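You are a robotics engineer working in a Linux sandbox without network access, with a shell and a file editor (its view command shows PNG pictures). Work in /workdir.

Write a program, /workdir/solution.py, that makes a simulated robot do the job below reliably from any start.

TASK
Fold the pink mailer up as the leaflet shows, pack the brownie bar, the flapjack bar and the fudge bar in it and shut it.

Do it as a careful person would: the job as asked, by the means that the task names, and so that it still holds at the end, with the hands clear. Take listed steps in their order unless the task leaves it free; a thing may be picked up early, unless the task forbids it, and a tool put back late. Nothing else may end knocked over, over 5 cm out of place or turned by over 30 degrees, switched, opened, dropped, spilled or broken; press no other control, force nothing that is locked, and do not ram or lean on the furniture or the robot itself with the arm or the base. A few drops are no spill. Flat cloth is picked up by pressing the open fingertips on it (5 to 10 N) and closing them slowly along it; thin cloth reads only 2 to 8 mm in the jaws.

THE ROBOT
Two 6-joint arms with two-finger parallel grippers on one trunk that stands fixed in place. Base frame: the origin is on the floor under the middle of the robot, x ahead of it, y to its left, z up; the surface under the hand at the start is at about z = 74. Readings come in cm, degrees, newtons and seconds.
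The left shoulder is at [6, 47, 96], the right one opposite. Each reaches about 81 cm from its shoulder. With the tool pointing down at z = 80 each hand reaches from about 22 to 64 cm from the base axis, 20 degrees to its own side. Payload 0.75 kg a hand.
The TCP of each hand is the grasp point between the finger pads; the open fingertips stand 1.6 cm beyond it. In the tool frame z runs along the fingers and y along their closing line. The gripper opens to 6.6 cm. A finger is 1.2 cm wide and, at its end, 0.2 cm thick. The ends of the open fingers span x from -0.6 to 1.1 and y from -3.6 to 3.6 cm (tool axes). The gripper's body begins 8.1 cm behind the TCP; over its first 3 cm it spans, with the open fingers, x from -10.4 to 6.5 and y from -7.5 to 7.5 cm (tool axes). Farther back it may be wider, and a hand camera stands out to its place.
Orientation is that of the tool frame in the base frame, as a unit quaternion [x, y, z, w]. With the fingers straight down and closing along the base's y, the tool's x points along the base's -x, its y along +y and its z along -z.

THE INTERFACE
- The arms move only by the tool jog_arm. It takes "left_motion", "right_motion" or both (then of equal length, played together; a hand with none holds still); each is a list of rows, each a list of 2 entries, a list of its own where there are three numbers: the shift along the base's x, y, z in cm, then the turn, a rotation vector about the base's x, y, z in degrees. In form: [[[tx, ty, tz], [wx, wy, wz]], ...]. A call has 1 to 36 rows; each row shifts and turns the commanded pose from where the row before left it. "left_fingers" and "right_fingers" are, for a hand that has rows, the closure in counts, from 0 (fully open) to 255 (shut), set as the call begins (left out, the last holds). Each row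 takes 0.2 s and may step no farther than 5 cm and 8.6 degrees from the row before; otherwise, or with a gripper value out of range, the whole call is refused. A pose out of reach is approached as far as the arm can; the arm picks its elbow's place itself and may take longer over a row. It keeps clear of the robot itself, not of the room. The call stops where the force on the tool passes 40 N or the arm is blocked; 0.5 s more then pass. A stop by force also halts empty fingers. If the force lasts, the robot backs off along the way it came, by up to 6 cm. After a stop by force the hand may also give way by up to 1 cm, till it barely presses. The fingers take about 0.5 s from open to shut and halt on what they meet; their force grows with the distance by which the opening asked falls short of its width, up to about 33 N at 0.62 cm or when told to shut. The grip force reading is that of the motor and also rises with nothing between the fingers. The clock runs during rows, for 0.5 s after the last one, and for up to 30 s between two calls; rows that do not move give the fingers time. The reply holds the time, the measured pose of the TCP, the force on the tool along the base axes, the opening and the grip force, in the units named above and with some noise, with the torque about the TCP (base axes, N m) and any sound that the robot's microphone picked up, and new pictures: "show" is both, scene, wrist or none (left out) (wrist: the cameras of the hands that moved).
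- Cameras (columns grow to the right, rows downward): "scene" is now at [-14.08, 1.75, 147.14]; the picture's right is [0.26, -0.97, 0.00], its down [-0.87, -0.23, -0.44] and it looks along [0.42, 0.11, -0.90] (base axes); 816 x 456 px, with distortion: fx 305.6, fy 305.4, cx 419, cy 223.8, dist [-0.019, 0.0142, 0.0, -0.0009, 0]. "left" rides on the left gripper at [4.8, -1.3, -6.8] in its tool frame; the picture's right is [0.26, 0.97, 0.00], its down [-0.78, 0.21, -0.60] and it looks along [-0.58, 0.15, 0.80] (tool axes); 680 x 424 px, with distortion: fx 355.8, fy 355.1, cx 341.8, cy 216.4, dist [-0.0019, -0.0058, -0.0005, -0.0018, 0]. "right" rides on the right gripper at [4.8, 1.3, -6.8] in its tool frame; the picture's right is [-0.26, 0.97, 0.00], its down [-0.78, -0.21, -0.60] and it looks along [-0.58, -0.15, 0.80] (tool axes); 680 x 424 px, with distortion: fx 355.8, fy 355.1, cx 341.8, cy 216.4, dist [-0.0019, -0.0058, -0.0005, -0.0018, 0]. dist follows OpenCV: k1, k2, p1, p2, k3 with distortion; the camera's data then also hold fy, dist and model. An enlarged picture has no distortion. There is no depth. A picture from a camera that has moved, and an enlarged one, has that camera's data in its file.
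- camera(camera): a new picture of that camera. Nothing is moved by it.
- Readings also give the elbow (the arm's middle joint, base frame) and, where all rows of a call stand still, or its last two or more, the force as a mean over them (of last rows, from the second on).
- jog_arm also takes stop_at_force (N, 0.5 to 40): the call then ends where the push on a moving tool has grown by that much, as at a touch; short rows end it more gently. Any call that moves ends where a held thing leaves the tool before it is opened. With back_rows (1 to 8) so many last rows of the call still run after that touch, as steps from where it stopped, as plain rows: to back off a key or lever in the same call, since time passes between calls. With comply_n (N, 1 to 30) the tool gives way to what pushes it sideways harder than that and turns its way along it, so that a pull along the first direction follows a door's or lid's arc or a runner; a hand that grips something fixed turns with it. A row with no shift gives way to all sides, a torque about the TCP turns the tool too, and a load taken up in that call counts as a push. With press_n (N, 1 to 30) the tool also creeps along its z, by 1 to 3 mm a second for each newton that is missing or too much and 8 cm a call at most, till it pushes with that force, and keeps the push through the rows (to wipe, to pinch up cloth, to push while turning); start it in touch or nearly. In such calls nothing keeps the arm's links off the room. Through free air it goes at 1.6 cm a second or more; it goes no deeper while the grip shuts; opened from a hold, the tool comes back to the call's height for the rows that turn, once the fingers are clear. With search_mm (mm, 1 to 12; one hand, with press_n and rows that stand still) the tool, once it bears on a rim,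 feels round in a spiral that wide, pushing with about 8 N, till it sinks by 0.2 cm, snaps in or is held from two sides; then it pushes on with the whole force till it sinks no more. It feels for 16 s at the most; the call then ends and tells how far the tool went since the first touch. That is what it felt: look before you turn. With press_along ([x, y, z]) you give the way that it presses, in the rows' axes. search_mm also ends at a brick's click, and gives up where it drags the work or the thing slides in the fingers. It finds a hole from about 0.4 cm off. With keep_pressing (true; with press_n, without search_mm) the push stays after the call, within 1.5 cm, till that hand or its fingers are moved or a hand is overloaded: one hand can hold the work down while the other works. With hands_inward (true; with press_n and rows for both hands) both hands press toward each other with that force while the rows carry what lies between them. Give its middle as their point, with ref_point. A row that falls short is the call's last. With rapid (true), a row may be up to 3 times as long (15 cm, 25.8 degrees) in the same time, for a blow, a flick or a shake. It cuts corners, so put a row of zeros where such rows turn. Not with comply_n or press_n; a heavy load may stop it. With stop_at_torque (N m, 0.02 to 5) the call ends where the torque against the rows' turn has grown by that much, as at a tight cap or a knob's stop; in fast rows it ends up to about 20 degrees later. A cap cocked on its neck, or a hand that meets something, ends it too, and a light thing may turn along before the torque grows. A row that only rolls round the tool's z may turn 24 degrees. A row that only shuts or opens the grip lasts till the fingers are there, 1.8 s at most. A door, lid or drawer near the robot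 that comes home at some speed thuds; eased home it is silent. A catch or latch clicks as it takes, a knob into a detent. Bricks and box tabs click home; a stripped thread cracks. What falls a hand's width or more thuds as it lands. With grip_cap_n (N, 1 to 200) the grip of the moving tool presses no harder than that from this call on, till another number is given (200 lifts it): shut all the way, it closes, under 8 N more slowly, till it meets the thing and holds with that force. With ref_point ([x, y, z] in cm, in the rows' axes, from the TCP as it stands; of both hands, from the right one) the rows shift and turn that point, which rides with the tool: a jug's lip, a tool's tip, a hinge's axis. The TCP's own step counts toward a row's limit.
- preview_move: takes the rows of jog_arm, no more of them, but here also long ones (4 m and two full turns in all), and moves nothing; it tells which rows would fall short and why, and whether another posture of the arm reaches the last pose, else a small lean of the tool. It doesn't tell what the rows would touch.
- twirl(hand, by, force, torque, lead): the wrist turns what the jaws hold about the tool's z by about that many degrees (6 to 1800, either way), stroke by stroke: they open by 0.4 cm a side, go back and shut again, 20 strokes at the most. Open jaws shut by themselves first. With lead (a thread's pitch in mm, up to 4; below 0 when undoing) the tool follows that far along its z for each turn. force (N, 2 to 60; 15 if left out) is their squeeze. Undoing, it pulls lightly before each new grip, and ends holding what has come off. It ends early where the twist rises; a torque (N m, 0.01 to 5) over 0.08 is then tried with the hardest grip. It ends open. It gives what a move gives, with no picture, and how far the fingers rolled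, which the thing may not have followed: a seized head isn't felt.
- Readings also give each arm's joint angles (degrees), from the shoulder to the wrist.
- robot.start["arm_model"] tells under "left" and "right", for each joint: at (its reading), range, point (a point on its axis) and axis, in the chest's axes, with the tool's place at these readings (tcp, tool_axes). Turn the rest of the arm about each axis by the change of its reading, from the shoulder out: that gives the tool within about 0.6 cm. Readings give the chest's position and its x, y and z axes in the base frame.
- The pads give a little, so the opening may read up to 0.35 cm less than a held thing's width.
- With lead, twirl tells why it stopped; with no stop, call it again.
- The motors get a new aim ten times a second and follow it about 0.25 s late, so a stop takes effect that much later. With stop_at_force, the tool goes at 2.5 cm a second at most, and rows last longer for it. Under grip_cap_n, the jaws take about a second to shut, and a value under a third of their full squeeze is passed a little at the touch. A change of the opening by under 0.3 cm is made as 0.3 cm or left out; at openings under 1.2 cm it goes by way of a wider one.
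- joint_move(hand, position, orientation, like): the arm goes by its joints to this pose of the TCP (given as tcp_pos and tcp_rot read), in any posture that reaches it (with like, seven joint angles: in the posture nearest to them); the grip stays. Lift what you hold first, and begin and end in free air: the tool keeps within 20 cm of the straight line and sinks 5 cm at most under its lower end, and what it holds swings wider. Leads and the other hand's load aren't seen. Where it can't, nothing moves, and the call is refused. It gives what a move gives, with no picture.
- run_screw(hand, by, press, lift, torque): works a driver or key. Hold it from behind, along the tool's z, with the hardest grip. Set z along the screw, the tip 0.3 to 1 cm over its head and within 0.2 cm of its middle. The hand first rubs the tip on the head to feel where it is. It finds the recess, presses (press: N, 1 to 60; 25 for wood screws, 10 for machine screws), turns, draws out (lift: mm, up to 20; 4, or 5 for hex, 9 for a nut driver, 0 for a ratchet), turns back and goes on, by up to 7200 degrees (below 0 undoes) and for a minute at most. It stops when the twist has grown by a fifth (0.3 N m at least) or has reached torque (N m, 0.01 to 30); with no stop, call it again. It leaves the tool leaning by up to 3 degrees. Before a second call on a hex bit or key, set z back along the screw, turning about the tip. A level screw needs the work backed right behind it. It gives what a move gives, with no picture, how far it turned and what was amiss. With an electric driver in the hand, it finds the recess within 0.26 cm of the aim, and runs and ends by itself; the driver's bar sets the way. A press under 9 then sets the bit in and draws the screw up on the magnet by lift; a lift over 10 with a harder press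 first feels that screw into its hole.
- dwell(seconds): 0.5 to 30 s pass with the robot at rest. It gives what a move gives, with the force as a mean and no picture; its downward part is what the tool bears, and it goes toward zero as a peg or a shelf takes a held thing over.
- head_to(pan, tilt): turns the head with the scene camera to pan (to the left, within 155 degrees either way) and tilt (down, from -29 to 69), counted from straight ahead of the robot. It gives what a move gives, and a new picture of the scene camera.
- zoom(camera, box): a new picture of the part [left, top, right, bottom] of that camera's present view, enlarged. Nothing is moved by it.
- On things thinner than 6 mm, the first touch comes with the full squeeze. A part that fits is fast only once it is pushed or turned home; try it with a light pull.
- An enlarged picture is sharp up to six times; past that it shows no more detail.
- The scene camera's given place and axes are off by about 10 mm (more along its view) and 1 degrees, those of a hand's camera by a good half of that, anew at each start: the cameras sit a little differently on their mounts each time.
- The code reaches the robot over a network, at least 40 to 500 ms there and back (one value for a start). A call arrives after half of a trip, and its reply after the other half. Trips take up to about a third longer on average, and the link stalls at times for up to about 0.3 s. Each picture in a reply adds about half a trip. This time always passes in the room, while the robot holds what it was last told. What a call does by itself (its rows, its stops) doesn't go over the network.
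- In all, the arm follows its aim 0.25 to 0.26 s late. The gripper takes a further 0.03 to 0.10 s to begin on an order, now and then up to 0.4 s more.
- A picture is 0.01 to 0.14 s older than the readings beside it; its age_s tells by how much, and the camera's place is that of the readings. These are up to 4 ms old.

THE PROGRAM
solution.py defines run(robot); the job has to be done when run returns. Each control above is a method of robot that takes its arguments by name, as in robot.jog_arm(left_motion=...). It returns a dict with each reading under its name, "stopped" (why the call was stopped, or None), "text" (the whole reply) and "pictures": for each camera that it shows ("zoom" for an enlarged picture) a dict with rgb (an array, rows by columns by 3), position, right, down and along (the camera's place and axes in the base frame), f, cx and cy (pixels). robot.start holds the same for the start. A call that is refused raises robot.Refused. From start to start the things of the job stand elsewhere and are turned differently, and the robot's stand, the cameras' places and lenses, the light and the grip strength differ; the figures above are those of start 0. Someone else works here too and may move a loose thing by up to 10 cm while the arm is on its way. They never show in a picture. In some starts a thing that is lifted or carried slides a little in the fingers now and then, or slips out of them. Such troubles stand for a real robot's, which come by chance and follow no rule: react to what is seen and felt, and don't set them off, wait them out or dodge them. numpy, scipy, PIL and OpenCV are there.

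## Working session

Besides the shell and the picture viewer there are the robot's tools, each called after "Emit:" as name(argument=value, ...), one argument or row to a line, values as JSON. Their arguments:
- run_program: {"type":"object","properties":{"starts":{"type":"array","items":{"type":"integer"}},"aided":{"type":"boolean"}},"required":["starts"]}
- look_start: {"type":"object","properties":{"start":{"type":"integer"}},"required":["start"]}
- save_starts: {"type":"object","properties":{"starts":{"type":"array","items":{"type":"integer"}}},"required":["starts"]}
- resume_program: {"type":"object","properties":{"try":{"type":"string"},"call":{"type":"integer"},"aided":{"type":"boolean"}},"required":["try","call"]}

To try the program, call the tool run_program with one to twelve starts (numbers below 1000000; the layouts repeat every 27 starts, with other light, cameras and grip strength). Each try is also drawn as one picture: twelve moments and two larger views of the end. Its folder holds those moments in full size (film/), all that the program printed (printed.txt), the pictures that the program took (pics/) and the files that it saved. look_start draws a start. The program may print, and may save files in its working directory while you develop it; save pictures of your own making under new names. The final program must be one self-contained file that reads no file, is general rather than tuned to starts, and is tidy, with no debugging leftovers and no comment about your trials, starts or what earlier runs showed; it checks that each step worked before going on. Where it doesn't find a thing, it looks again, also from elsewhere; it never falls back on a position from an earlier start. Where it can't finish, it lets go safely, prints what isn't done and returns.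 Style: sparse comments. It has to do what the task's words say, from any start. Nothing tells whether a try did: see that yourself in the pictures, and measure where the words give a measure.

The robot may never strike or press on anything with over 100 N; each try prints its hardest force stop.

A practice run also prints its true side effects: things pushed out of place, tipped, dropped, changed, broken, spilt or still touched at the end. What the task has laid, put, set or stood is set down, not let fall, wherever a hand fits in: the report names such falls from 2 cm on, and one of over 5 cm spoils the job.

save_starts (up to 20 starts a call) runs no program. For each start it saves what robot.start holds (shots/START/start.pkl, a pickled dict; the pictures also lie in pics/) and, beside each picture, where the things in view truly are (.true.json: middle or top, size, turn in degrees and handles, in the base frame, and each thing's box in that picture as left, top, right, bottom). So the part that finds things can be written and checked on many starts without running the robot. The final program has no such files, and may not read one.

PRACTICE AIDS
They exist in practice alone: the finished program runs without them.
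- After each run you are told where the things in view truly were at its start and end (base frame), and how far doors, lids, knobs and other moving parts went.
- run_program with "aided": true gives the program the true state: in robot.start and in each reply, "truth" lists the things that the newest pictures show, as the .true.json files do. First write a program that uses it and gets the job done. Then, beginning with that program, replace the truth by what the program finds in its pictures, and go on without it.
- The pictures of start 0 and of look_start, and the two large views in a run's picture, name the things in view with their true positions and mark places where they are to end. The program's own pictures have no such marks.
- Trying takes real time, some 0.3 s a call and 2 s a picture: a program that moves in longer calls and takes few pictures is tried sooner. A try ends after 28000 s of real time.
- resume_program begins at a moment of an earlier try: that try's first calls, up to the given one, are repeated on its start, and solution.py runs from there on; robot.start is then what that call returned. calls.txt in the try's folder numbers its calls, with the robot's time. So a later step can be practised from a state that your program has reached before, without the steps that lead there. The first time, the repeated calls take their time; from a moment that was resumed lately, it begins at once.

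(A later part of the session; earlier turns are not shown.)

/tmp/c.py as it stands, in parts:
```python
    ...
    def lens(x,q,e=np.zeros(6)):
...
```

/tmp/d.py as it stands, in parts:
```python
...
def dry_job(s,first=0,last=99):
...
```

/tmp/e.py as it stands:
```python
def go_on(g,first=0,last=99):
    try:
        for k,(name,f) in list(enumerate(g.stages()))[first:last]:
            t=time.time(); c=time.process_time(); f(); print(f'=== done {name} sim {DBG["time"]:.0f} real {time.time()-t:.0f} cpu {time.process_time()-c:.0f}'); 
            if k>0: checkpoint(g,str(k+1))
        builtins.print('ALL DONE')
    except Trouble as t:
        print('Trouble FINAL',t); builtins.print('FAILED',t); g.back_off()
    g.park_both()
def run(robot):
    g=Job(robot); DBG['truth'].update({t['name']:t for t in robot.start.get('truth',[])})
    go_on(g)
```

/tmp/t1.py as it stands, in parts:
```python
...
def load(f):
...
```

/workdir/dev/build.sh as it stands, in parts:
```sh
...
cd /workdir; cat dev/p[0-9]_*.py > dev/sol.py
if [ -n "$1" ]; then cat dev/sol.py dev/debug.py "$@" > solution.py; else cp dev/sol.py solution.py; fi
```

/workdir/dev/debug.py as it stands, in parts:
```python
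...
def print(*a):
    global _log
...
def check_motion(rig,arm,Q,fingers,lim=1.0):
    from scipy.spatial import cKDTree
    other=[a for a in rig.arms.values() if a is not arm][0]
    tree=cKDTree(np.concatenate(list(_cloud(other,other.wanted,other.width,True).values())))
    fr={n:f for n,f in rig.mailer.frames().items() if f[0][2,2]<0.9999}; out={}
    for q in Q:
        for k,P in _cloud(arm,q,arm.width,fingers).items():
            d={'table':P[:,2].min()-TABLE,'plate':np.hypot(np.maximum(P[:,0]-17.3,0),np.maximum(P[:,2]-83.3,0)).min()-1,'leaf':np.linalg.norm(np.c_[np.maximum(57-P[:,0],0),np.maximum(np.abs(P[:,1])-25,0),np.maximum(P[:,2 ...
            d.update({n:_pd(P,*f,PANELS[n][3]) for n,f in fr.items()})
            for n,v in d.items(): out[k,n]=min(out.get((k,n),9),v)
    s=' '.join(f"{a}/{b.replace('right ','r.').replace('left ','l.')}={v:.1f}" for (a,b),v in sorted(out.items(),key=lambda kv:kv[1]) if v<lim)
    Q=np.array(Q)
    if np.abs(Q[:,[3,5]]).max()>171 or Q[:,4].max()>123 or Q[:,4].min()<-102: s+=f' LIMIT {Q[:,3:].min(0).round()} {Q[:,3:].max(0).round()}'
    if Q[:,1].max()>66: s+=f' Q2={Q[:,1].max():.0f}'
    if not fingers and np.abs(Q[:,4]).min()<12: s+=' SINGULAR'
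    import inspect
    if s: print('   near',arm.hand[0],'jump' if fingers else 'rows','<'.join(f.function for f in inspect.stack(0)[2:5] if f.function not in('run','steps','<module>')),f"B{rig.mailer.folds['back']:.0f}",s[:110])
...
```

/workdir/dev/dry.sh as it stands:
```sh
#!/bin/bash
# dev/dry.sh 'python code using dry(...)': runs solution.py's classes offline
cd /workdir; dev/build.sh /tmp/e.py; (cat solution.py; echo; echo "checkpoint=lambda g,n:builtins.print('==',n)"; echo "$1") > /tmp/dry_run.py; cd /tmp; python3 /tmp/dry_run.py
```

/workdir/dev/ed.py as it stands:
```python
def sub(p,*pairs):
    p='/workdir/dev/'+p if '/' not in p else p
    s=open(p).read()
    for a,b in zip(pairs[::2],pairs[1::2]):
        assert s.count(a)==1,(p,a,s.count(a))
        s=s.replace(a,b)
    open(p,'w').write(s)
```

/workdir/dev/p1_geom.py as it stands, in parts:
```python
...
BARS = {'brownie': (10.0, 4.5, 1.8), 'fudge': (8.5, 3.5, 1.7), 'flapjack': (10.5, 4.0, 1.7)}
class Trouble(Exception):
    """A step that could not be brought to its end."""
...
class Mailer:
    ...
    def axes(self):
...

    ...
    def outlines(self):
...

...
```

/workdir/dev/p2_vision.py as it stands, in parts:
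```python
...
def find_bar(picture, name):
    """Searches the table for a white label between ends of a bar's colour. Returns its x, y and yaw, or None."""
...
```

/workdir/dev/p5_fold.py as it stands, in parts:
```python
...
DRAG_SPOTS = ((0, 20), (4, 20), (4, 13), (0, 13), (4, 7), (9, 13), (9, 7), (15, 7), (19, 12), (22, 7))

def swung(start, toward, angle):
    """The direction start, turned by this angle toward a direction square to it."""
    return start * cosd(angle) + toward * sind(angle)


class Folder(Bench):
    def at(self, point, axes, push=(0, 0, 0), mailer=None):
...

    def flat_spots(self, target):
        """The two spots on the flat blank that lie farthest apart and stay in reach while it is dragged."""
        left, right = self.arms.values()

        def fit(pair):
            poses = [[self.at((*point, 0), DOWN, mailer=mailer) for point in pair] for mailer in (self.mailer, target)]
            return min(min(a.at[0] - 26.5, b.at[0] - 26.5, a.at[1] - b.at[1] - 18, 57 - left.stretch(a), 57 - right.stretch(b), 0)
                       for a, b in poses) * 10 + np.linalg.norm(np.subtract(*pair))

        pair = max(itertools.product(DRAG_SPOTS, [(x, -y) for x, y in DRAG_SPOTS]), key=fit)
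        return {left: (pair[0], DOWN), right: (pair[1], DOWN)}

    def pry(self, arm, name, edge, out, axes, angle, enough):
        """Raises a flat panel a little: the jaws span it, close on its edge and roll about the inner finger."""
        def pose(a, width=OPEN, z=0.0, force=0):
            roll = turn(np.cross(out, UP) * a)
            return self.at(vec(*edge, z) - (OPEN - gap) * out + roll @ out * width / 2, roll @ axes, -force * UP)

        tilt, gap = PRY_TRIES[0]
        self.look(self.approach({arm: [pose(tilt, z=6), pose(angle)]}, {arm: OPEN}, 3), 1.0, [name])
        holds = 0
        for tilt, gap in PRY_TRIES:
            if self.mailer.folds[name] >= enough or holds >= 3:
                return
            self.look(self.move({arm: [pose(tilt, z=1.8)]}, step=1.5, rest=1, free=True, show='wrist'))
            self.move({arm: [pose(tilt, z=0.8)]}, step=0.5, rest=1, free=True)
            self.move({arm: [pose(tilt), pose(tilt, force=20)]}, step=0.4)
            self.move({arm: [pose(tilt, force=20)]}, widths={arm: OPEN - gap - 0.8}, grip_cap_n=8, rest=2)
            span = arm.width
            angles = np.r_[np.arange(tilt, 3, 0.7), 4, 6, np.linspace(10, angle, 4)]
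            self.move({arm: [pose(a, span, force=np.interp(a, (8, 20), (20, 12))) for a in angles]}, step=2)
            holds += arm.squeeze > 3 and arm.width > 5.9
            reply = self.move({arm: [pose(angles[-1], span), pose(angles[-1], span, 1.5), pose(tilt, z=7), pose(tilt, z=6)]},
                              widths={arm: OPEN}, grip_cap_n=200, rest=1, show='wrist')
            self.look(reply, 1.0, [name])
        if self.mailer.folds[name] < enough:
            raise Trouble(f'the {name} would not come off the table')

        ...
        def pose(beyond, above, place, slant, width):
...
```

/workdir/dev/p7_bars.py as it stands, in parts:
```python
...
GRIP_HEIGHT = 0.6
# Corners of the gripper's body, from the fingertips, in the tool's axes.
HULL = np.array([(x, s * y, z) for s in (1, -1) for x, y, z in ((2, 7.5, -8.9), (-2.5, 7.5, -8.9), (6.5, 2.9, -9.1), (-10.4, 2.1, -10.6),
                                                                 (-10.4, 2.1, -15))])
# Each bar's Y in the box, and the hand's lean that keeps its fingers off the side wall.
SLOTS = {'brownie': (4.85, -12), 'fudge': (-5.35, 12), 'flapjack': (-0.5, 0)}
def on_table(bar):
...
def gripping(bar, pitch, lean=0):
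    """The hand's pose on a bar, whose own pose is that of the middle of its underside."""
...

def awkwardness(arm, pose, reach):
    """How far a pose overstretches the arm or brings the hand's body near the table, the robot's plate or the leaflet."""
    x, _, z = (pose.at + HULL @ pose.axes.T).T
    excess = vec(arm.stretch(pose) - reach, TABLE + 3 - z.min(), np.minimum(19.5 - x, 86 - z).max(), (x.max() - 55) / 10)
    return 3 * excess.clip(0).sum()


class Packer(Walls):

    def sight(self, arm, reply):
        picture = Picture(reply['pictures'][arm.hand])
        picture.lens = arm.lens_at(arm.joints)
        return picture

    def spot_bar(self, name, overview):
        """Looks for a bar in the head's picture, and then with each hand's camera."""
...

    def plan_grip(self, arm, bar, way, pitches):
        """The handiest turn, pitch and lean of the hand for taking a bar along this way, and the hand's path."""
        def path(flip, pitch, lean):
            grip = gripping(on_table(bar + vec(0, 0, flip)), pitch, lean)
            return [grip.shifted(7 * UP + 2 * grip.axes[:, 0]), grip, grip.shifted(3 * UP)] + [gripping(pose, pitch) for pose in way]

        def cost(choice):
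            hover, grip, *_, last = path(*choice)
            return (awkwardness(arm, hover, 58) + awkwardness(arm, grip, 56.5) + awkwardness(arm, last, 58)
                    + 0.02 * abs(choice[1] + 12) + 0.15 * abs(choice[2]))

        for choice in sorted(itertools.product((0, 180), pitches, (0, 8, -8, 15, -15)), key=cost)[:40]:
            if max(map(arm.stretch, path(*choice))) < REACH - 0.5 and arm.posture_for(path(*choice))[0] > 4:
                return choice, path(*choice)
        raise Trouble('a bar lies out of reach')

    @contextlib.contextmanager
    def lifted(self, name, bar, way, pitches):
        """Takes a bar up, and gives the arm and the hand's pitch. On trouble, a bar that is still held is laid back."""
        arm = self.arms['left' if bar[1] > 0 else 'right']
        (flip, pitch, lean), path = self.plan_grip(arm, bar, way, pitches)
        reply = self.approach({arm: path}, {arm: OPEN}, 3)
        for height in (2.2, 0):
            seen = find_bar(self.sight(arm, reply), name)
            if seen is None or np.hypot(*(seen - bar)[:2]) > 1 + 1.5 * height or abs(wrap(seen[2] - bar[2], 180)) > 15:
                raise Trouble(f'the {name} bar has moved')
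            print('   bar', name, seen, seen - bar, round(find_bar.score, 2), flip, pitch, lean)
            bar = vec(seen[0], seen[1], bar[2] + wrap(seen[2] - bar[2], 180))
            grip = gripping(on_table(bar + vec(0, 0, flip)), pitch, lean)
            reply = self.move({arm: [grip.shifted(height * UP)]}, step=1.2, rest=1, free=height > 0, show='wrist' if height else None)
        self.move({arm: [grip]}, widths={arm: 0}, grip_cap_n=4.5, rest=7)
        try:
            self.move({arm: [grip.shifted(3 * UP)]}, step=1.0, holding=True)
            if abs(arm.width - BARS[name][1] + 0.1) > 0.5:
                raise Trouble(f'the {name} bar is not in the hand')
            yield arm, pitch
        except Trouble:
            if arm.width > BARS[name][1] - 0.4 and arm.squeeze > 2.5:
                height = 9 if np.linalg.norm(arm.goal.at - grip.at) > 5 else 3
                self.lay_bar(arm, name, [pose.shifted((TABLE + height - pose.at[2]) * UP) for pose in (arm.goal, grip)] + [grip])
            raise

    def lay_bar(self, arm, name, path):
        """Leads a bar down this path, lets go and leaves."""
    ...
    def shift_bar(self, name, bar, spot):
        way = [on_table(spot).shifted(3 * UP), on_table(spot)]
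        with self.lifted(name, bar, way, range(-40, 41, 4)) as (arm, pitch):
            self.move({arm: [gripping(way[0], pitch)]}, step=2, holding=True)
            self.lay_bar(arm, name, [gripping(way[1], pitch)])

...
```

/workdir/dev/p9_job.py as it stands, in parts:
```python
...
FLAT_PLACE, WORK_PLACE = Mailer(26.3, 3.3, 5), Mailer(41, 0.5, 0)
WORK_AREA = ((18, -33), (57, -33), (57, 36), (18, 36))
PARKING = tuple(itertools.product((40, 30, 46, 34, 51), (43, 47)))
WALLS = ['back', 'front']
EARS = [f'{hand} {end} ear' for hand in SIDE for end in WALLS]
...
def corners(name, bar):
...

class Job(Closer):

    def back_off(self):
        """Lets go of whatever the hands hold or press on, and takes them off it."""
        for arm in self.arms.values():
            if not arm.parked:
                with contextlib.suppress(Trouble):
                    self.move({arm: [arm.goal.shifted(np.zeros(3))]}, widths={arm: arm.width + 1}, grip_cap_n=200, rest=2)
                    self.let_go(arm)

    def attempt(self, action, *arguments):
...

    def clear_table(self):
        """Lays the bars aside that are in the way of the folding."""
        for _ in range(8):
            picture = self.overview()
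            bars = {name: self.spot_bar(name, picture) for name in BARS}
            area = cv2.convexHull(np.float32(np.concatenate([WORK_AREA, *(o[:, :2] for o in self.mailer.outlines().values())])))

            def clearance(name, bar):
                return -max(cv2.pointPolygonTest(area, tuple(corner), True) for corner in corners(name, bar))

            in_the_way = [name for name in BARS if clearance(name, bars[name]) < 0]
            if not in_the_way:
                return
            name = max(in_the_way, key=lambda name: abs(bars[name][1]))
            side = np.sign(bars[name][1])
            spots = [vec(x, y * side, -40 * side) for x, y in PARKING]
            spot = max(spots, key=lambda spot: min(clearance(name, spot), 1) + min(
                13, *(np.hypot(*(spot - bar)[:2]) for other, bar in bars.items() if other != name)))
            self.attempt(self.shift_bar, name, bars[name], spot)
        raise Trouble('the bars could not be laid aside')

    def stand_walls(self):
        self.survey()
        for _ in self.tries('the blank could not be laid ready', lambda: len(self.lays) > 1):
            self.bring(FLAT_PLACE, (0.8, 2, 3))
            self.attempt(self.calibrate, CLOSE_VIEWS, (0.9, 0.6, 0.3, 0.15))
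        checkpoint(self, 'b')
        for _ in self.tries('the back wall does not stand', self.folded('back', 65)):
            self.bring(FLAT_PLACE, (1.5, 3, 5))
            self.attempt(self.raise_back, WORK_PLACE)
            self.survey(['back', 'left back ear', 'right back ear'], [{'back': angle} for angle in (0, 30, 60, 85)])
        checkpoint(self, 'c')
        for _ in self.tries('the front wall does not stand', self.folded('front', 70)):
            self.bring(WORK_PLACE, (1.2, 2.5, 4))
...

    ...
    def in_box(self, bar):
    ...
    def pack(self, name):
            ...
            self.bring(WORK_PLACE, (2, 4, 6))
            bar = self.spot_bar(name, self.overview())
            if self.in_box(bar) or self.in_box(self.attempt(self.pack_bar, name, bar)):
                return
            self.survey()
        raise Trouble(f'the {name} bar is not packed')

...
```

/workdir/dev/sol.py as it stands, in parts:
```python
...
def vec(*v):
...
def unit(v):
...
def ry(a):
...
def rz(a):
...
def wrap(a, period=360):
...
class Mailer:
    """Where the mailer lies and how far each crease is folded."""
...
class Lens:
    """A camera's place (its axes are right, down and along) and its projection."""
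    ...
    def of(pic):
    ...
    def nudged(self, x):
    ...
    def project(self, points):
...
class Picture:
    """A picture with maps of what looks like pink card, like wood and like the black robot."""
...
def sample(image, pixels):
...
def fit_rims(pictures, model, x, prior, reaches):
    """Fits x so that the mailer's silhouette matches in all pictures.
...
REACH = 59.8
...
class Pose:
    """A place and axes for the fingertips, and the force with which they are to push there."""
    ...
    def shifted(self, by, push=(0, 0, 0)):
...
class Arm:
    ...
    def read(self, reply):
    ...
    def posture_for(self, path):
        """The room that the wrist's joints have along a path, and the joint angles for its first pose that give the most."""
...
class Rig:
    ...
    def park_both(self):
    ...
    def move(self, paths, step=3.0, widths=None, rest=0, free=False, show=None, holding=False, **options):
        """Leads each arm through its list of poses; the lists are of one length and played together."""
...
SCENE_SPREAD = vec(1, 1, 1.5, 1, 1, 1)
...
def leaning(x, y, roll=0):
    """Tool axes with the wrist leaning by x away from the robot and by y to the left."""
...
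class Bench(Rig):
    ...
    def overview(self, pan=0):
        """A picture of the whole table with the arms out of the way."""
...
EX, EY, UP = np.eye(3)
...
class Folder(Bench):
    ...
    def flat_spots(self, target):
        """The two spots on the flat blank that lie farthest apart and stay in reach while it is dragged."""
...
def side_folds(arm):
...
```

View /tmp/m.png

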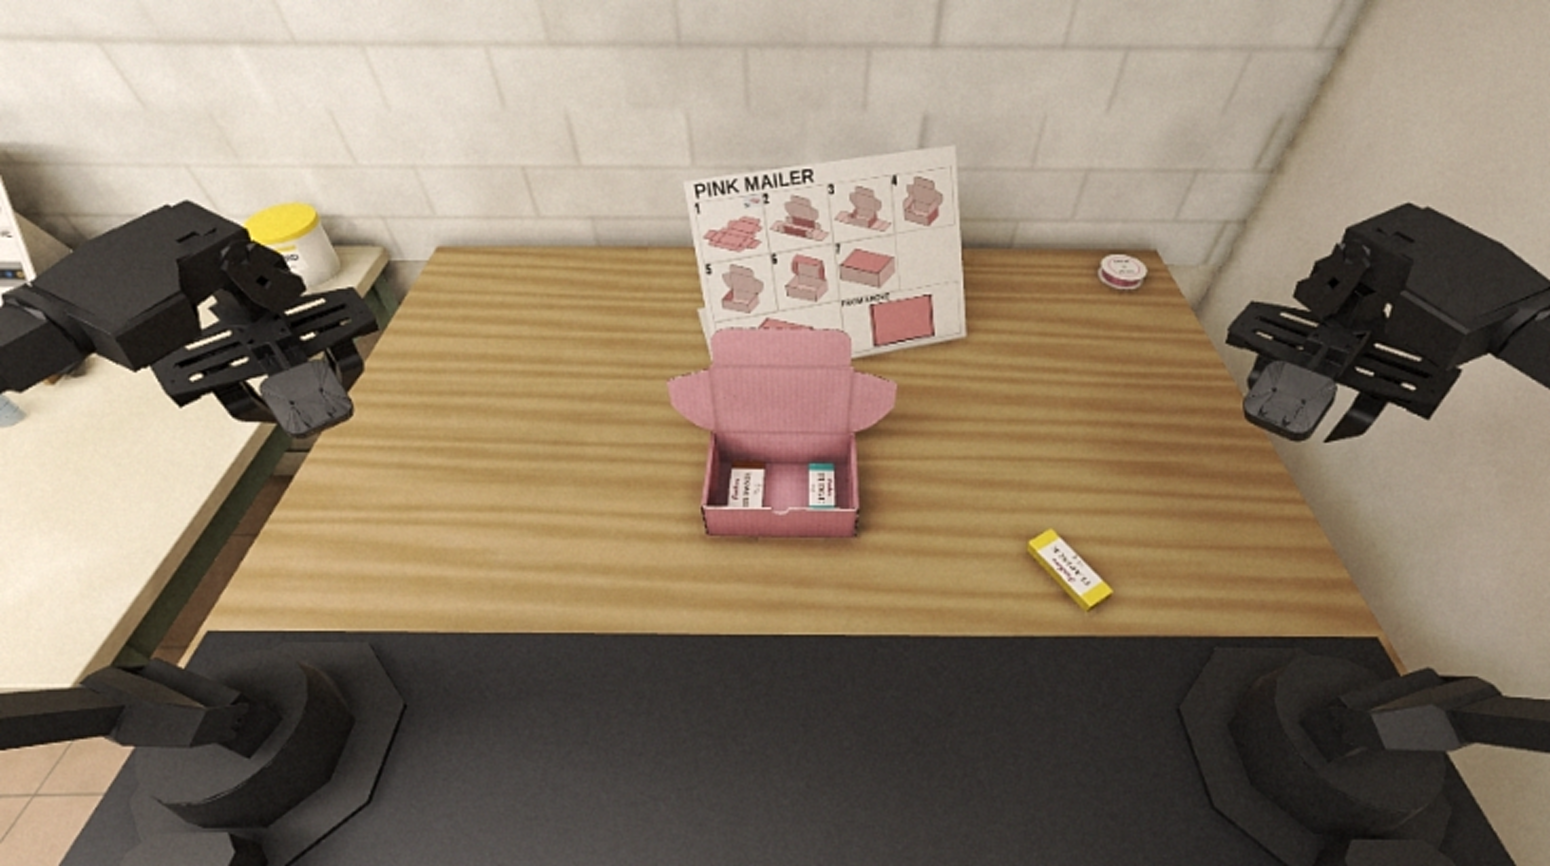

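```bash
cd /workdir; cat > /tmp/t.py <<'E'
import json,pickle
from sol import *
np.set_printoptions(precision=1,suppress=True,linewidth=200)
L=Lens.of(json.load(open('/workdir/runs/060_start26/pics/450_scene.json')))
px=np.array([(685,180),(955,146),(966,337)])/1.9
def pts(x):
    c=vec(x[0],x[1],74); a=rz(x[2])@EY*x[3]/2; u=rz(x[2])@ry(x[5])@UP*x[4]
    return np.array([c+a+u,c-a+u,c-a,c+a])
def res(x):
    p=L.project(pts(x)); d=unit(p[3]-p[2]); q=vec(860,356)/1.9-p[2]
    return np.r_[(p[:3]-px).ravel(),d[0]*q[1]-d[1]*q[0]]
r=least_squares(res,[70,0,10,40,27,15]); print(r.x,r.fun, pts(r.x))
# foot of the leaflet, in the frame of the true blank
for s in (0,2,4,5,12,15,16,17,19,24,26):
    st=pickle.load(open(f'/workdir/shots/{s}/start.pkl','rb')); P=Picture(st['pictures']['scene'])
    d=json.load(open(f'/workdir/shots/{s}/pics/000_scene.true.json')); d=d if isinstance(d,list) else d['things']
    m=[t for t in d if t['name']=='pink mailer'][0]; M=Mailer(*m['centre'][:2],wrap(m['yaw']+90))
    e,c=fit_rims([P],lambda x:[(P.lens.nudged(x),M)],np.zeros(6),lambda x:x/SCENE_SPREAD,(4,2.5,1.4,0.7,0.35)); lens=P.lens.nudged(e)
    out=[]
    for y in (25,20,15,10,0,-10,-15,-20):
        xs=np.arange(54,80,0.25); q=lens.project(np.c_[xs,y+0*xs,74+0*xs])
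        w=(sample(P.blue,q)>-0.22)&(sample(P.red,q)<0.14)&(sample(P.bright,q)>75); w=w[:-3]&w[1:-2]&w[3:]
        out.append(xs[w.argmax()] if w.any() else 0)
    print(s,np.array(out))
E
dev/py /tmp/t.py
```

```text
[70.8 -8.2 14.6 41.6 29.9 30.8] [ 0.  0. -0. -0.  0.  0. -0.] [[ 80.4  15.8  99.6]
 [ 90.8 -24.4  99.6]
 [ 76.  -28.3  74. ]
 [ 65.5  12.   74. ]]
0 [57.8  0.  60.2 61.8 65.  68.  69.8  0. ]
2 [67.8 59.8 60.  60.2 61.  61.5 61.8 71.5]
4 [ 0.  71.5 64.5 60.2 62.5 64.8 65.8  0. ]
5 [64.2 64.2 64.2 64.8 64.8 64.8  0.   0. ]
12 [ 0.   0.   0.  67.8 75.2 74.   0.   0. ]
15 [64.8 64.8 65.  65.  65.5 77.  59.   0. ]
16 [ 0.   0.   0.  68.2 70.2 76.2 61.8 57.2]
17 [73.2 57.5 58.  58.5 59.5 73.2 73.5 61.8]
19 [67.5 66.8 66.2 65.5 64.2 62.8  0.  54. ]
24 [67.  67.5 68.2 69.  70.2  0.  54.  62.8]
26 [ 0.   0.  75.  58.2 78.8 69.8 71.5 72.8]
```

```bash
cd /workdir; cat > /tmp/s.py <<'E'
from ed import sub
sub('debug.py',"np.maximum(57-P[:,0],0)","0.86*np.maximum(57.5+0.6*(P[:,2]-74)-P[:,0],0)")
E
dev/py /tmp/s.py; dev/dry.sh "$(cat /tmp/d.py; echo 'dry_job(26)')" 2>&1 | grep leaf | cut -c1-190; dev/dry.sh "$(cat /tmp/d.py; cat <<'E'
checkpoint=lambda g,n:None
for s in range(27):
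    g,B=dry_job(s,0,2); g.attempt(g.drag,FLAT_PLACE,g.flat_spots(FLAT_PLACE)); g.park_both()
    g.mailer=Mailer(41,0.5,0,{'back':89,'front':89}|{k:90 for k in EARS}|{k:90 for a in g.arms.values() for k in side_folds(a)})
    go_on(g,6,9)
E
)" 2>&1 | grep -v "ALL DONE" | cut -c1-150 | uniq -c | tail -70
```

```text
      1 1    near r rows lay_bar<lay<lifted B0  Q2=67
      1 1 Trouble: the right hand does not reach [ 54.7 -43.9  80.5]
      1 1    near r rows lay_bar<lay<lifted B0  Q2=67
      1 1 Trouble: the right hand does not reach [ 54.7 -43.9  80.5]
      1 1    near r rows lay_bar<lay<lifted B0  Q2=67
      1 1 Trouble: the right hand does not reach [ 54.7 -43.9  80.5]
      1 1    near r rows lay_bar<lay<lifted B0  Q2=67
      1 1 Trouble: the right hand does not reach [ 54.7 -43.9  80.5]
      1 1    near r rows lay_bar<lay<lifted B0  Q2=67
      1 1 Trouble: the right hand does not reach [ 54.7 -43.9  80.5]
      1 1    near r rows lay_bar<lay<lifted B0  Q2=67
      1 1 Trouble: the right hand does not reach [ 54.7 -43.9  80.5]
      1 1 Trouble FINAL the bars could not be laid aside
      1 FAILED the bars could not be laid aside
      1 1    near r rows lifted<__enter__<pack_bar B89 d405/r.wing=0.0
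      2 1    near r rows lifted<__enter__<pack_bar B89 d405/r.wing=0.1
      1 1    near r rows lifted<__enter__<pack_bar B89 d405/r.wing=0.0
      1 1    near r rows pack_bar<attempt<pack B89 rail/r.wing=0.1 d405/r.wing=0.2
      1 3 Trouble: the right hand does not reach [48.  -0.3 81.5]
      1 6    near r rows lay_bar<lay<lifted B0  Q2=67
      1 6 Trouble: the right hand does not reach [ 54.7 -43.9  80.5]
      1 6    near r rows lay_bar<lay<lifted B0  Q2=67
      1 6 Trouble: the right hand does not reach [ 54.7 -43.9  80.5]
      1 6    near r rows lay_bar<lay<lifted B0  Q2=67
      1 6 Trouble: the right hand does not reach [ 54.7 -43.9  80.5]
      1 6    near r rows lay_bar<lay<lifted B0  Q2=67
      1 6 Trouble: the right hand does not reach [ 54.7 -43.9  80.5]
      1 6    near r rows lay_bar<lay<lifted B0  Q2=67
      1 6 Trouble: the right hand does not reach [ 54.7 -43.9  80.5]
      1 6    near r rows lay_bar<lay<lifted B0  Q2=67
      1 6 Trouble: the right hand does not reach [ 54.7 -43.9  80.5]
      1 6 Trouble FINAL the bars could not be laid aside
      1 FAILED the bars could not be laid aside
      2 6    near r rows lifted<__enter__<pack_bar B89 cam/leaf=0.3
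      1 6    near r rows pack_bar<attempt<pack B89 rail/r.wing=0.1
      6 10 Trouble: the right hand does not reach [ 55.1 -43.6  81.9]
      1 10 Trouble FINAL the bars could not be laid aside
      1 FAILED the bars could not be laid aside
      6 14 Trouble: a bar lies out of reach
      1 14 Trouble FINAL the flapjack bar is not packed
      1 FAILED the flapjack bar is not packed
      1 17    near l rows drag<attempt B0 d405/other=-1.1 rail/other=0.3
      4 20    near r rows lifted<__enter__<pack_bar B89 d405/leaf=0.0
      1 20    near r rows pack_bar<attempt<pack B89 d405/leaf=0.0
      2 21    near r rows lifted<__enter__<pack_bar B89 d405/plate=-1.0
      1 21    near r rows lifted<__enter__<pack_bar B89 d405/plate=-0.5
      2 24    near r rows lifted<__enter__<shift_bar B0  SINGULAR
      1 24    near r rows lay_bar<lay<lifted B0  Q2=67
      1 24 Trouble: the right hand does not reach [ 54.7 -43.9  80.5]
      1 24    near r rows lay_bar<lay<lifted B0  Q2=67
      1 24 Trouble: the right hand does not reach [ 54.7 -43.9  80.5]
      1 24    near r rows lay_bar<lay<lifted B0  Q2=67
      1 24 Trouble: the right hand does not reach [ 54.7 -43.9  80.5]
      1 24    near r rows lay_bar<lay<lifted B0  Q2=67
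      1 24 Trouble: the right hand does not reach [ 54.7 -43.9  80.5]
      1 24    near r rows lay_bar<lay<lifted B0  Q2=67
      1 24 Trouble: the right hand does not reach [ 54.7 -43.9  80.5]
      1 24    near r rows lay_bar<lay<lifted B0  Q2=67
      1 24 Trouble: the right hand does not reach [ 54.7 -43.9  80.5]
      1 24 Trouble FINAL the bars could not be laid aside
      1 FAILED the bars could not be laid aside
      1 24    near r jump go<approach<lifted B89 fing/r.wing=0.9
      1 24    near r rows approach<lifted<__enter__ B89 d405/tuck=0.0 d405/lid=0.1 d405/r.wing=0.2
      1 24    near r rows lifted<__enter__<pack_bar B89 d405/r.wing=0.0 body/r.wing=0.0 d405/lid=0.0 rail/r.wing=0.2 d405/tuck=0.3 body/tuck=0.4
      1 24    near r rows lifted<__enter__<pack_bar B89 body/r.wing=0.0 d405/r.wing=0.0 d405/lid=0.0 body/tuck=0.1 rail/r.wing=0.4
      1 24    near r rows lifted<__enter__<pack_bar B89 d405/r.wing=0.0 body/r.wing=0.0 d405/lid=0.0 body/tuck=0.1 rail/r.wing=0.4
      1 24    near r rows lifted<__enter__<pack_bar B89 d405/r.wing=0.0 body/r.wing=0.0 d405/lid=0.1 body/tuck=0.1 rail/r.wing=0.2
      1 24    near r rows pack_bar<attempt<pack B89 rail/r.wing=0.0 body/r.wing=0.0 d405/r.wing=0.1 rail/lid=0.2 body/tuck=0.2
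```

```bash
cd /workdir; cat > /tmp/s.py <<'E'
from ed import sub
s=open('/workdir/dev/p7_bars.py').read()
a=s.index("# Corners of the gripper's body"); b=s.index("# Each bar's Y"); hull=s[a:b]; s=s[:a]+s[b:]
a=s.index("def awkwardness("); b=s.index("class Packer"); awk=s[a:b]; s=s[:a]+s[b:]
a=s.index("    def plan_grip("); b=s.index("    @contextlib.contextmanager")
s=s[:a]+'''    def plan_grip(self, arm, bar, way, pitches, turns):
        """The handiest turn, pitch and lean of the hand for taking a bar along this way, and the hand's path."""
        def path(flip, pitch, lean, turned):
            grip = gripping(on_table(bar + vec(0, 0, flip)), pitch, lean)
            onward = [gripping(Pose(pose.at, pose.axes @ rz(turned)), pitch) for pose in way]
            return [grip.shifted(7 * UP + 2 * grip.axes[:, 0]), grip, grip.shifted(3 * UP)] + onward

        def cost(choice):
            hover, grip, *_, last = path(*choice)
            return (awkwardness(arm, hover, 58) + awkwardness(arm, grip, 56.5) + awkwardness(arm, last, 58)
                    + 0.02 * abs(choice[1] + 12) + 0.15 * abs(choice[2]))

        for choice in sorted(itertools.product((0, 180), pitches, (0, 8, -8, 15, -15), turns), key=cost)[:60]:
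            if max(map(arm.stretch, path(*choice))) < REACH - 0.5 and arm.posture_for(path(*choice))[0] > 4:
                return choice[:3], path(*choice)
        raise Trouble('a bar lies out of reach')

'''+s[b:]
open('/workdir/dev/p7_bars.py','w').write(s)
sub('p7_bars.py','def lifted(self, name, bar, way, pitches):','def lifted(self, name, bar, way, pitches, turns=(0,)):',
"gives the arm and the hand's pitch.","gives the arm, its pitch and its further path.",
'self.plan_grip(arm, bar, way, pitches)','self.plan_grip(arm, bar, way, pitches, turns)','yield arm, pitch','yield arm, pitch, path[3:]',
'''range(-40, 41, 4)) as (arm, pitch):
            self.move({arm: [gripping(way[0], pitch)]}, step=2, holding=True)
            self.lay_bar(arm, name, [gripping(way[1], pitch)])''','''range(-40, 41, 4), (0, 180)) as (arm, _, path):
            self.move({arm: path[:1]}, step=2, holding=True)
            self.lay_bar(arm, name, path[1:])''',
'''as (arm, pitch):
            reply = self.move({arm: [gripping(pose, pitch) for pose in way[:3]]},''','''as (arm, pitch, path):
            reply = self.move({arm: path[:3]},''')
sub('p5_fold.py','\n\ndef swung(',hull+'\n\n'+awk+'def swung(')
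p='/workdir/dev/p5_fold.py'; s=open(p).read()
a=s.index("    def flat_spots("); b=s.index("    def pry(")
s=s[:a]+'''    def flat_spots(self, target):
        """The two spots on the flat blank that lie farthest apart and stay handy while it is dragged."""
        def spots(points):
            return {arm: ((x, y * arm.side), self.mailer.axes.T @ leaning(0, 20 * arm.side)) for arm, (x, y) in zip(self.arms.values(), points)}

        def cost(spots):
            total = 0
            for mailer in (self.mailer, target):
                poses = {arm: self.at((*point, 0), axes, mailer=mailer) for arm, (point, axes) in spots.items()}
                apart = np.subtract(*(pose.at for pose in poses.values()))
                total += 5 * sum(awkwardness(arm, pose, 56) for arm, pose in poses.items()) + 10 * max(18 - apart[1], 0) - np.linalg.norm(apart)
            return total

        return min(map(spots, itertools.product(DRAG_SPOTS, repeat=2)), key=cost)

'''+s[b:]
open(p,'w').write(s)
p='/workdir/dev/p9_job.py'; s=open(p).read()
a=s.index("    def clear_table("); b=s.index("    def stand_walls(")
s=s[:a]+'''    def clearance(self, name, bar):
        """How far a bar lies from the mailer and from where the hands work on it."""
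        area = cv2.convexHull(np.float32(np.concatenate([WORK_AREA, *(o[:, :2] for o in self.mailer.outlines().values())])))
        return -max(cv2.pointPolygonTest(area, tuple(corner), True) for corner in corners(name, bar))

    def lay_aside(self, name, bars):
        def room(spot):
            others = [np.hypot(*(spot - bar)[:2]) for other, bar in bars.items() if other != name and bar is not None]
            return min(self.clearance(name, spot), 1) + min([13, *others])

        side = np.sign(bars[name][1])
        self.shift_bar(name, bars[name], max((vec(x, y * side, -40 * side) for x, y in PARKING), key=room))

    def clear_table(self):
        """Lays the bars aside that are in the way of the folding."""
        for _ in range(8):
            picture = self.overview()
            bars = {name: self.spot_bar(name, picture) for name in BARS}
            in_the_way = [name for name, bar in bars.items() if self.clearance(name, bar) < 0 or not handy(bar)]
            if not in_the_way:
                return
            self.attempt(self.lay_aside, max(in_the_way, key=lambda name: abs(bars[name][1])), bars)
        raise Trouble('the bars could not be laid aside')

'''+s[b:]
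open(p,'w').write(s)
sub('p9_job.py','''class Job(Closer):
''','''def handy(bar):
    return 28 < bar[0] < 53


class Job(Closer):
''','''            bar = self.spot_bar(name, self.overview())
            if self.in_box(bar) or self.in_box(self.attempt(self.pack_bar, name, bar)):
                return
''','''            picture = self.overview()
            bar = self.spot_bar(name, picture)
            if not handy(bar):
                self.attempt(self.lay_aside, name, {other: find_bar(picture, other) for other in BARS} | {name: bar})
            elif self.in_box(bar) or self.in_box(self.attempt(self.pack_bar, name, bar)):
                return
''','(40, 30, 46, 34, 51)','(42, 31, 46, 35, 50)')
E
dev/py /tmp/s.py; cat > /tmp/d3.py <<'E'
checkpoint=lambda g,n:None
for s in range(27):
    g,B=dry_job(s,0,2); g.attempt(g.drag,FLAT_PLACE,g.flat_spots(FLAT_PLACE)); g.park_both()
    g.mailer=Mailer(41,0.5,0,{'back':89,'front':89}|{k:90 for k in EARS}|{k:90 for a in g.arms.values() for k in side_folds(a)})
    go_on(g,6,9)
E
dev/dry.sh "$(cat /tmp/d.py /tmp/d3.py)" 2>&1 | grep -v "ALL DONE" | cut -c1-150 | uniq -c | tail -40
```

```text
      1 0    near l rows drag<attempt B0  SINGULAR
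      1 0    near l rows let_go<drag<attempt B0  SINGULAR
      1 1    near l rows drag<attempt B0  SINGULAR
      1 1    near l rows let_go<drag<attempt B0  SINGULAR
      1 2    near r rows drag<attempt B0  SINGULAR
      1 2    near r rows let_go<drag<attempt B0  SINGULAR
      1 3    near r rows drag<attempt B0  SINGULAR
      1 3    near r rows let_go<drag<attempt B0  SINGULAR
      1 5    near l rows drag<attempt B0  SINGULAR
      1 5    near l rows let_go<drag<attempt B0  SINGULAR
      4 9    near r rows lifted<__enter__<shift_bar B0 rail/leaf=0.0
      1 10    near l rows drag<attempt B0  SINGULAR
      1 10    near l rows let_go<drag<attempt B0  SINGULAR
      1 11    near l rows drag<attempt B0  SINGULAR
      1 11    near l rows let_go<drag<attempt B0  SINGULAR
      1 14    near r jump go<approach<lifted B0 rail/leaf=0.0 fing/leaf=0.0
      1 14    near r rows approach<lifted<__enter__ B0 rail/leaf=0.0
      1 14    near r rows lifted<__enter__<shift_bar B0 rail/leaf=0.0 cam/leaf=0.0 body/leaf=0.4
      3 14    near r rows lifted<__enter__<shift_bar B0 rail/leaf=0.0 cam/leaf=0.0 body/leaf=0.0
      1 14    near r rows shift_bar<lay_aside<attempt B0 rail/leaf=0.0
      1 14    near r rows drag<attempt B0  SINGULAR
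      1 14    near r rows let_go<drag<attempt B0  SINGULAR
      1 15    near r rows drag<attempt B0  SINGULAR
      1 15    near r rows let_go<drag<attempt B0  SINGULAR
      1 16    near l rows drag<attempt B0  SINGULAR
      1 16    near l rows let_go<drag<attempt B0  SINGULAR
      1 17    near l rows drag<attempt B0  SINGULAR
      1 17    near l rows let_go<drag<attempt B0  SINGULAR
      1 18    near r rows drag<attempt B0  SINGULAR
      1 18    near r rows let_go<drag<attempt B0  SINGULAR
      1 20    near l rows drag<attempt B0  SINGULAR
      1 20    near l rows let_go<drag<attempt B0  SINGULAR
      1 21    near r rows drag<attempt B0  SINGULAR
      1 21    near r rows let_go<drag<attempt B0  SINGULAR
      1 22    near l rows drag<attempt B0  SINGULAR
      1 22    near l rows let_go<drag<attempt B0  SINGULAR
      4 24    near l rows lifted<__enter__<shift_bar B0  SINGULAR
      2 24    near r rows lifted<__enter__<shift_bar B0  SINGULAR
```

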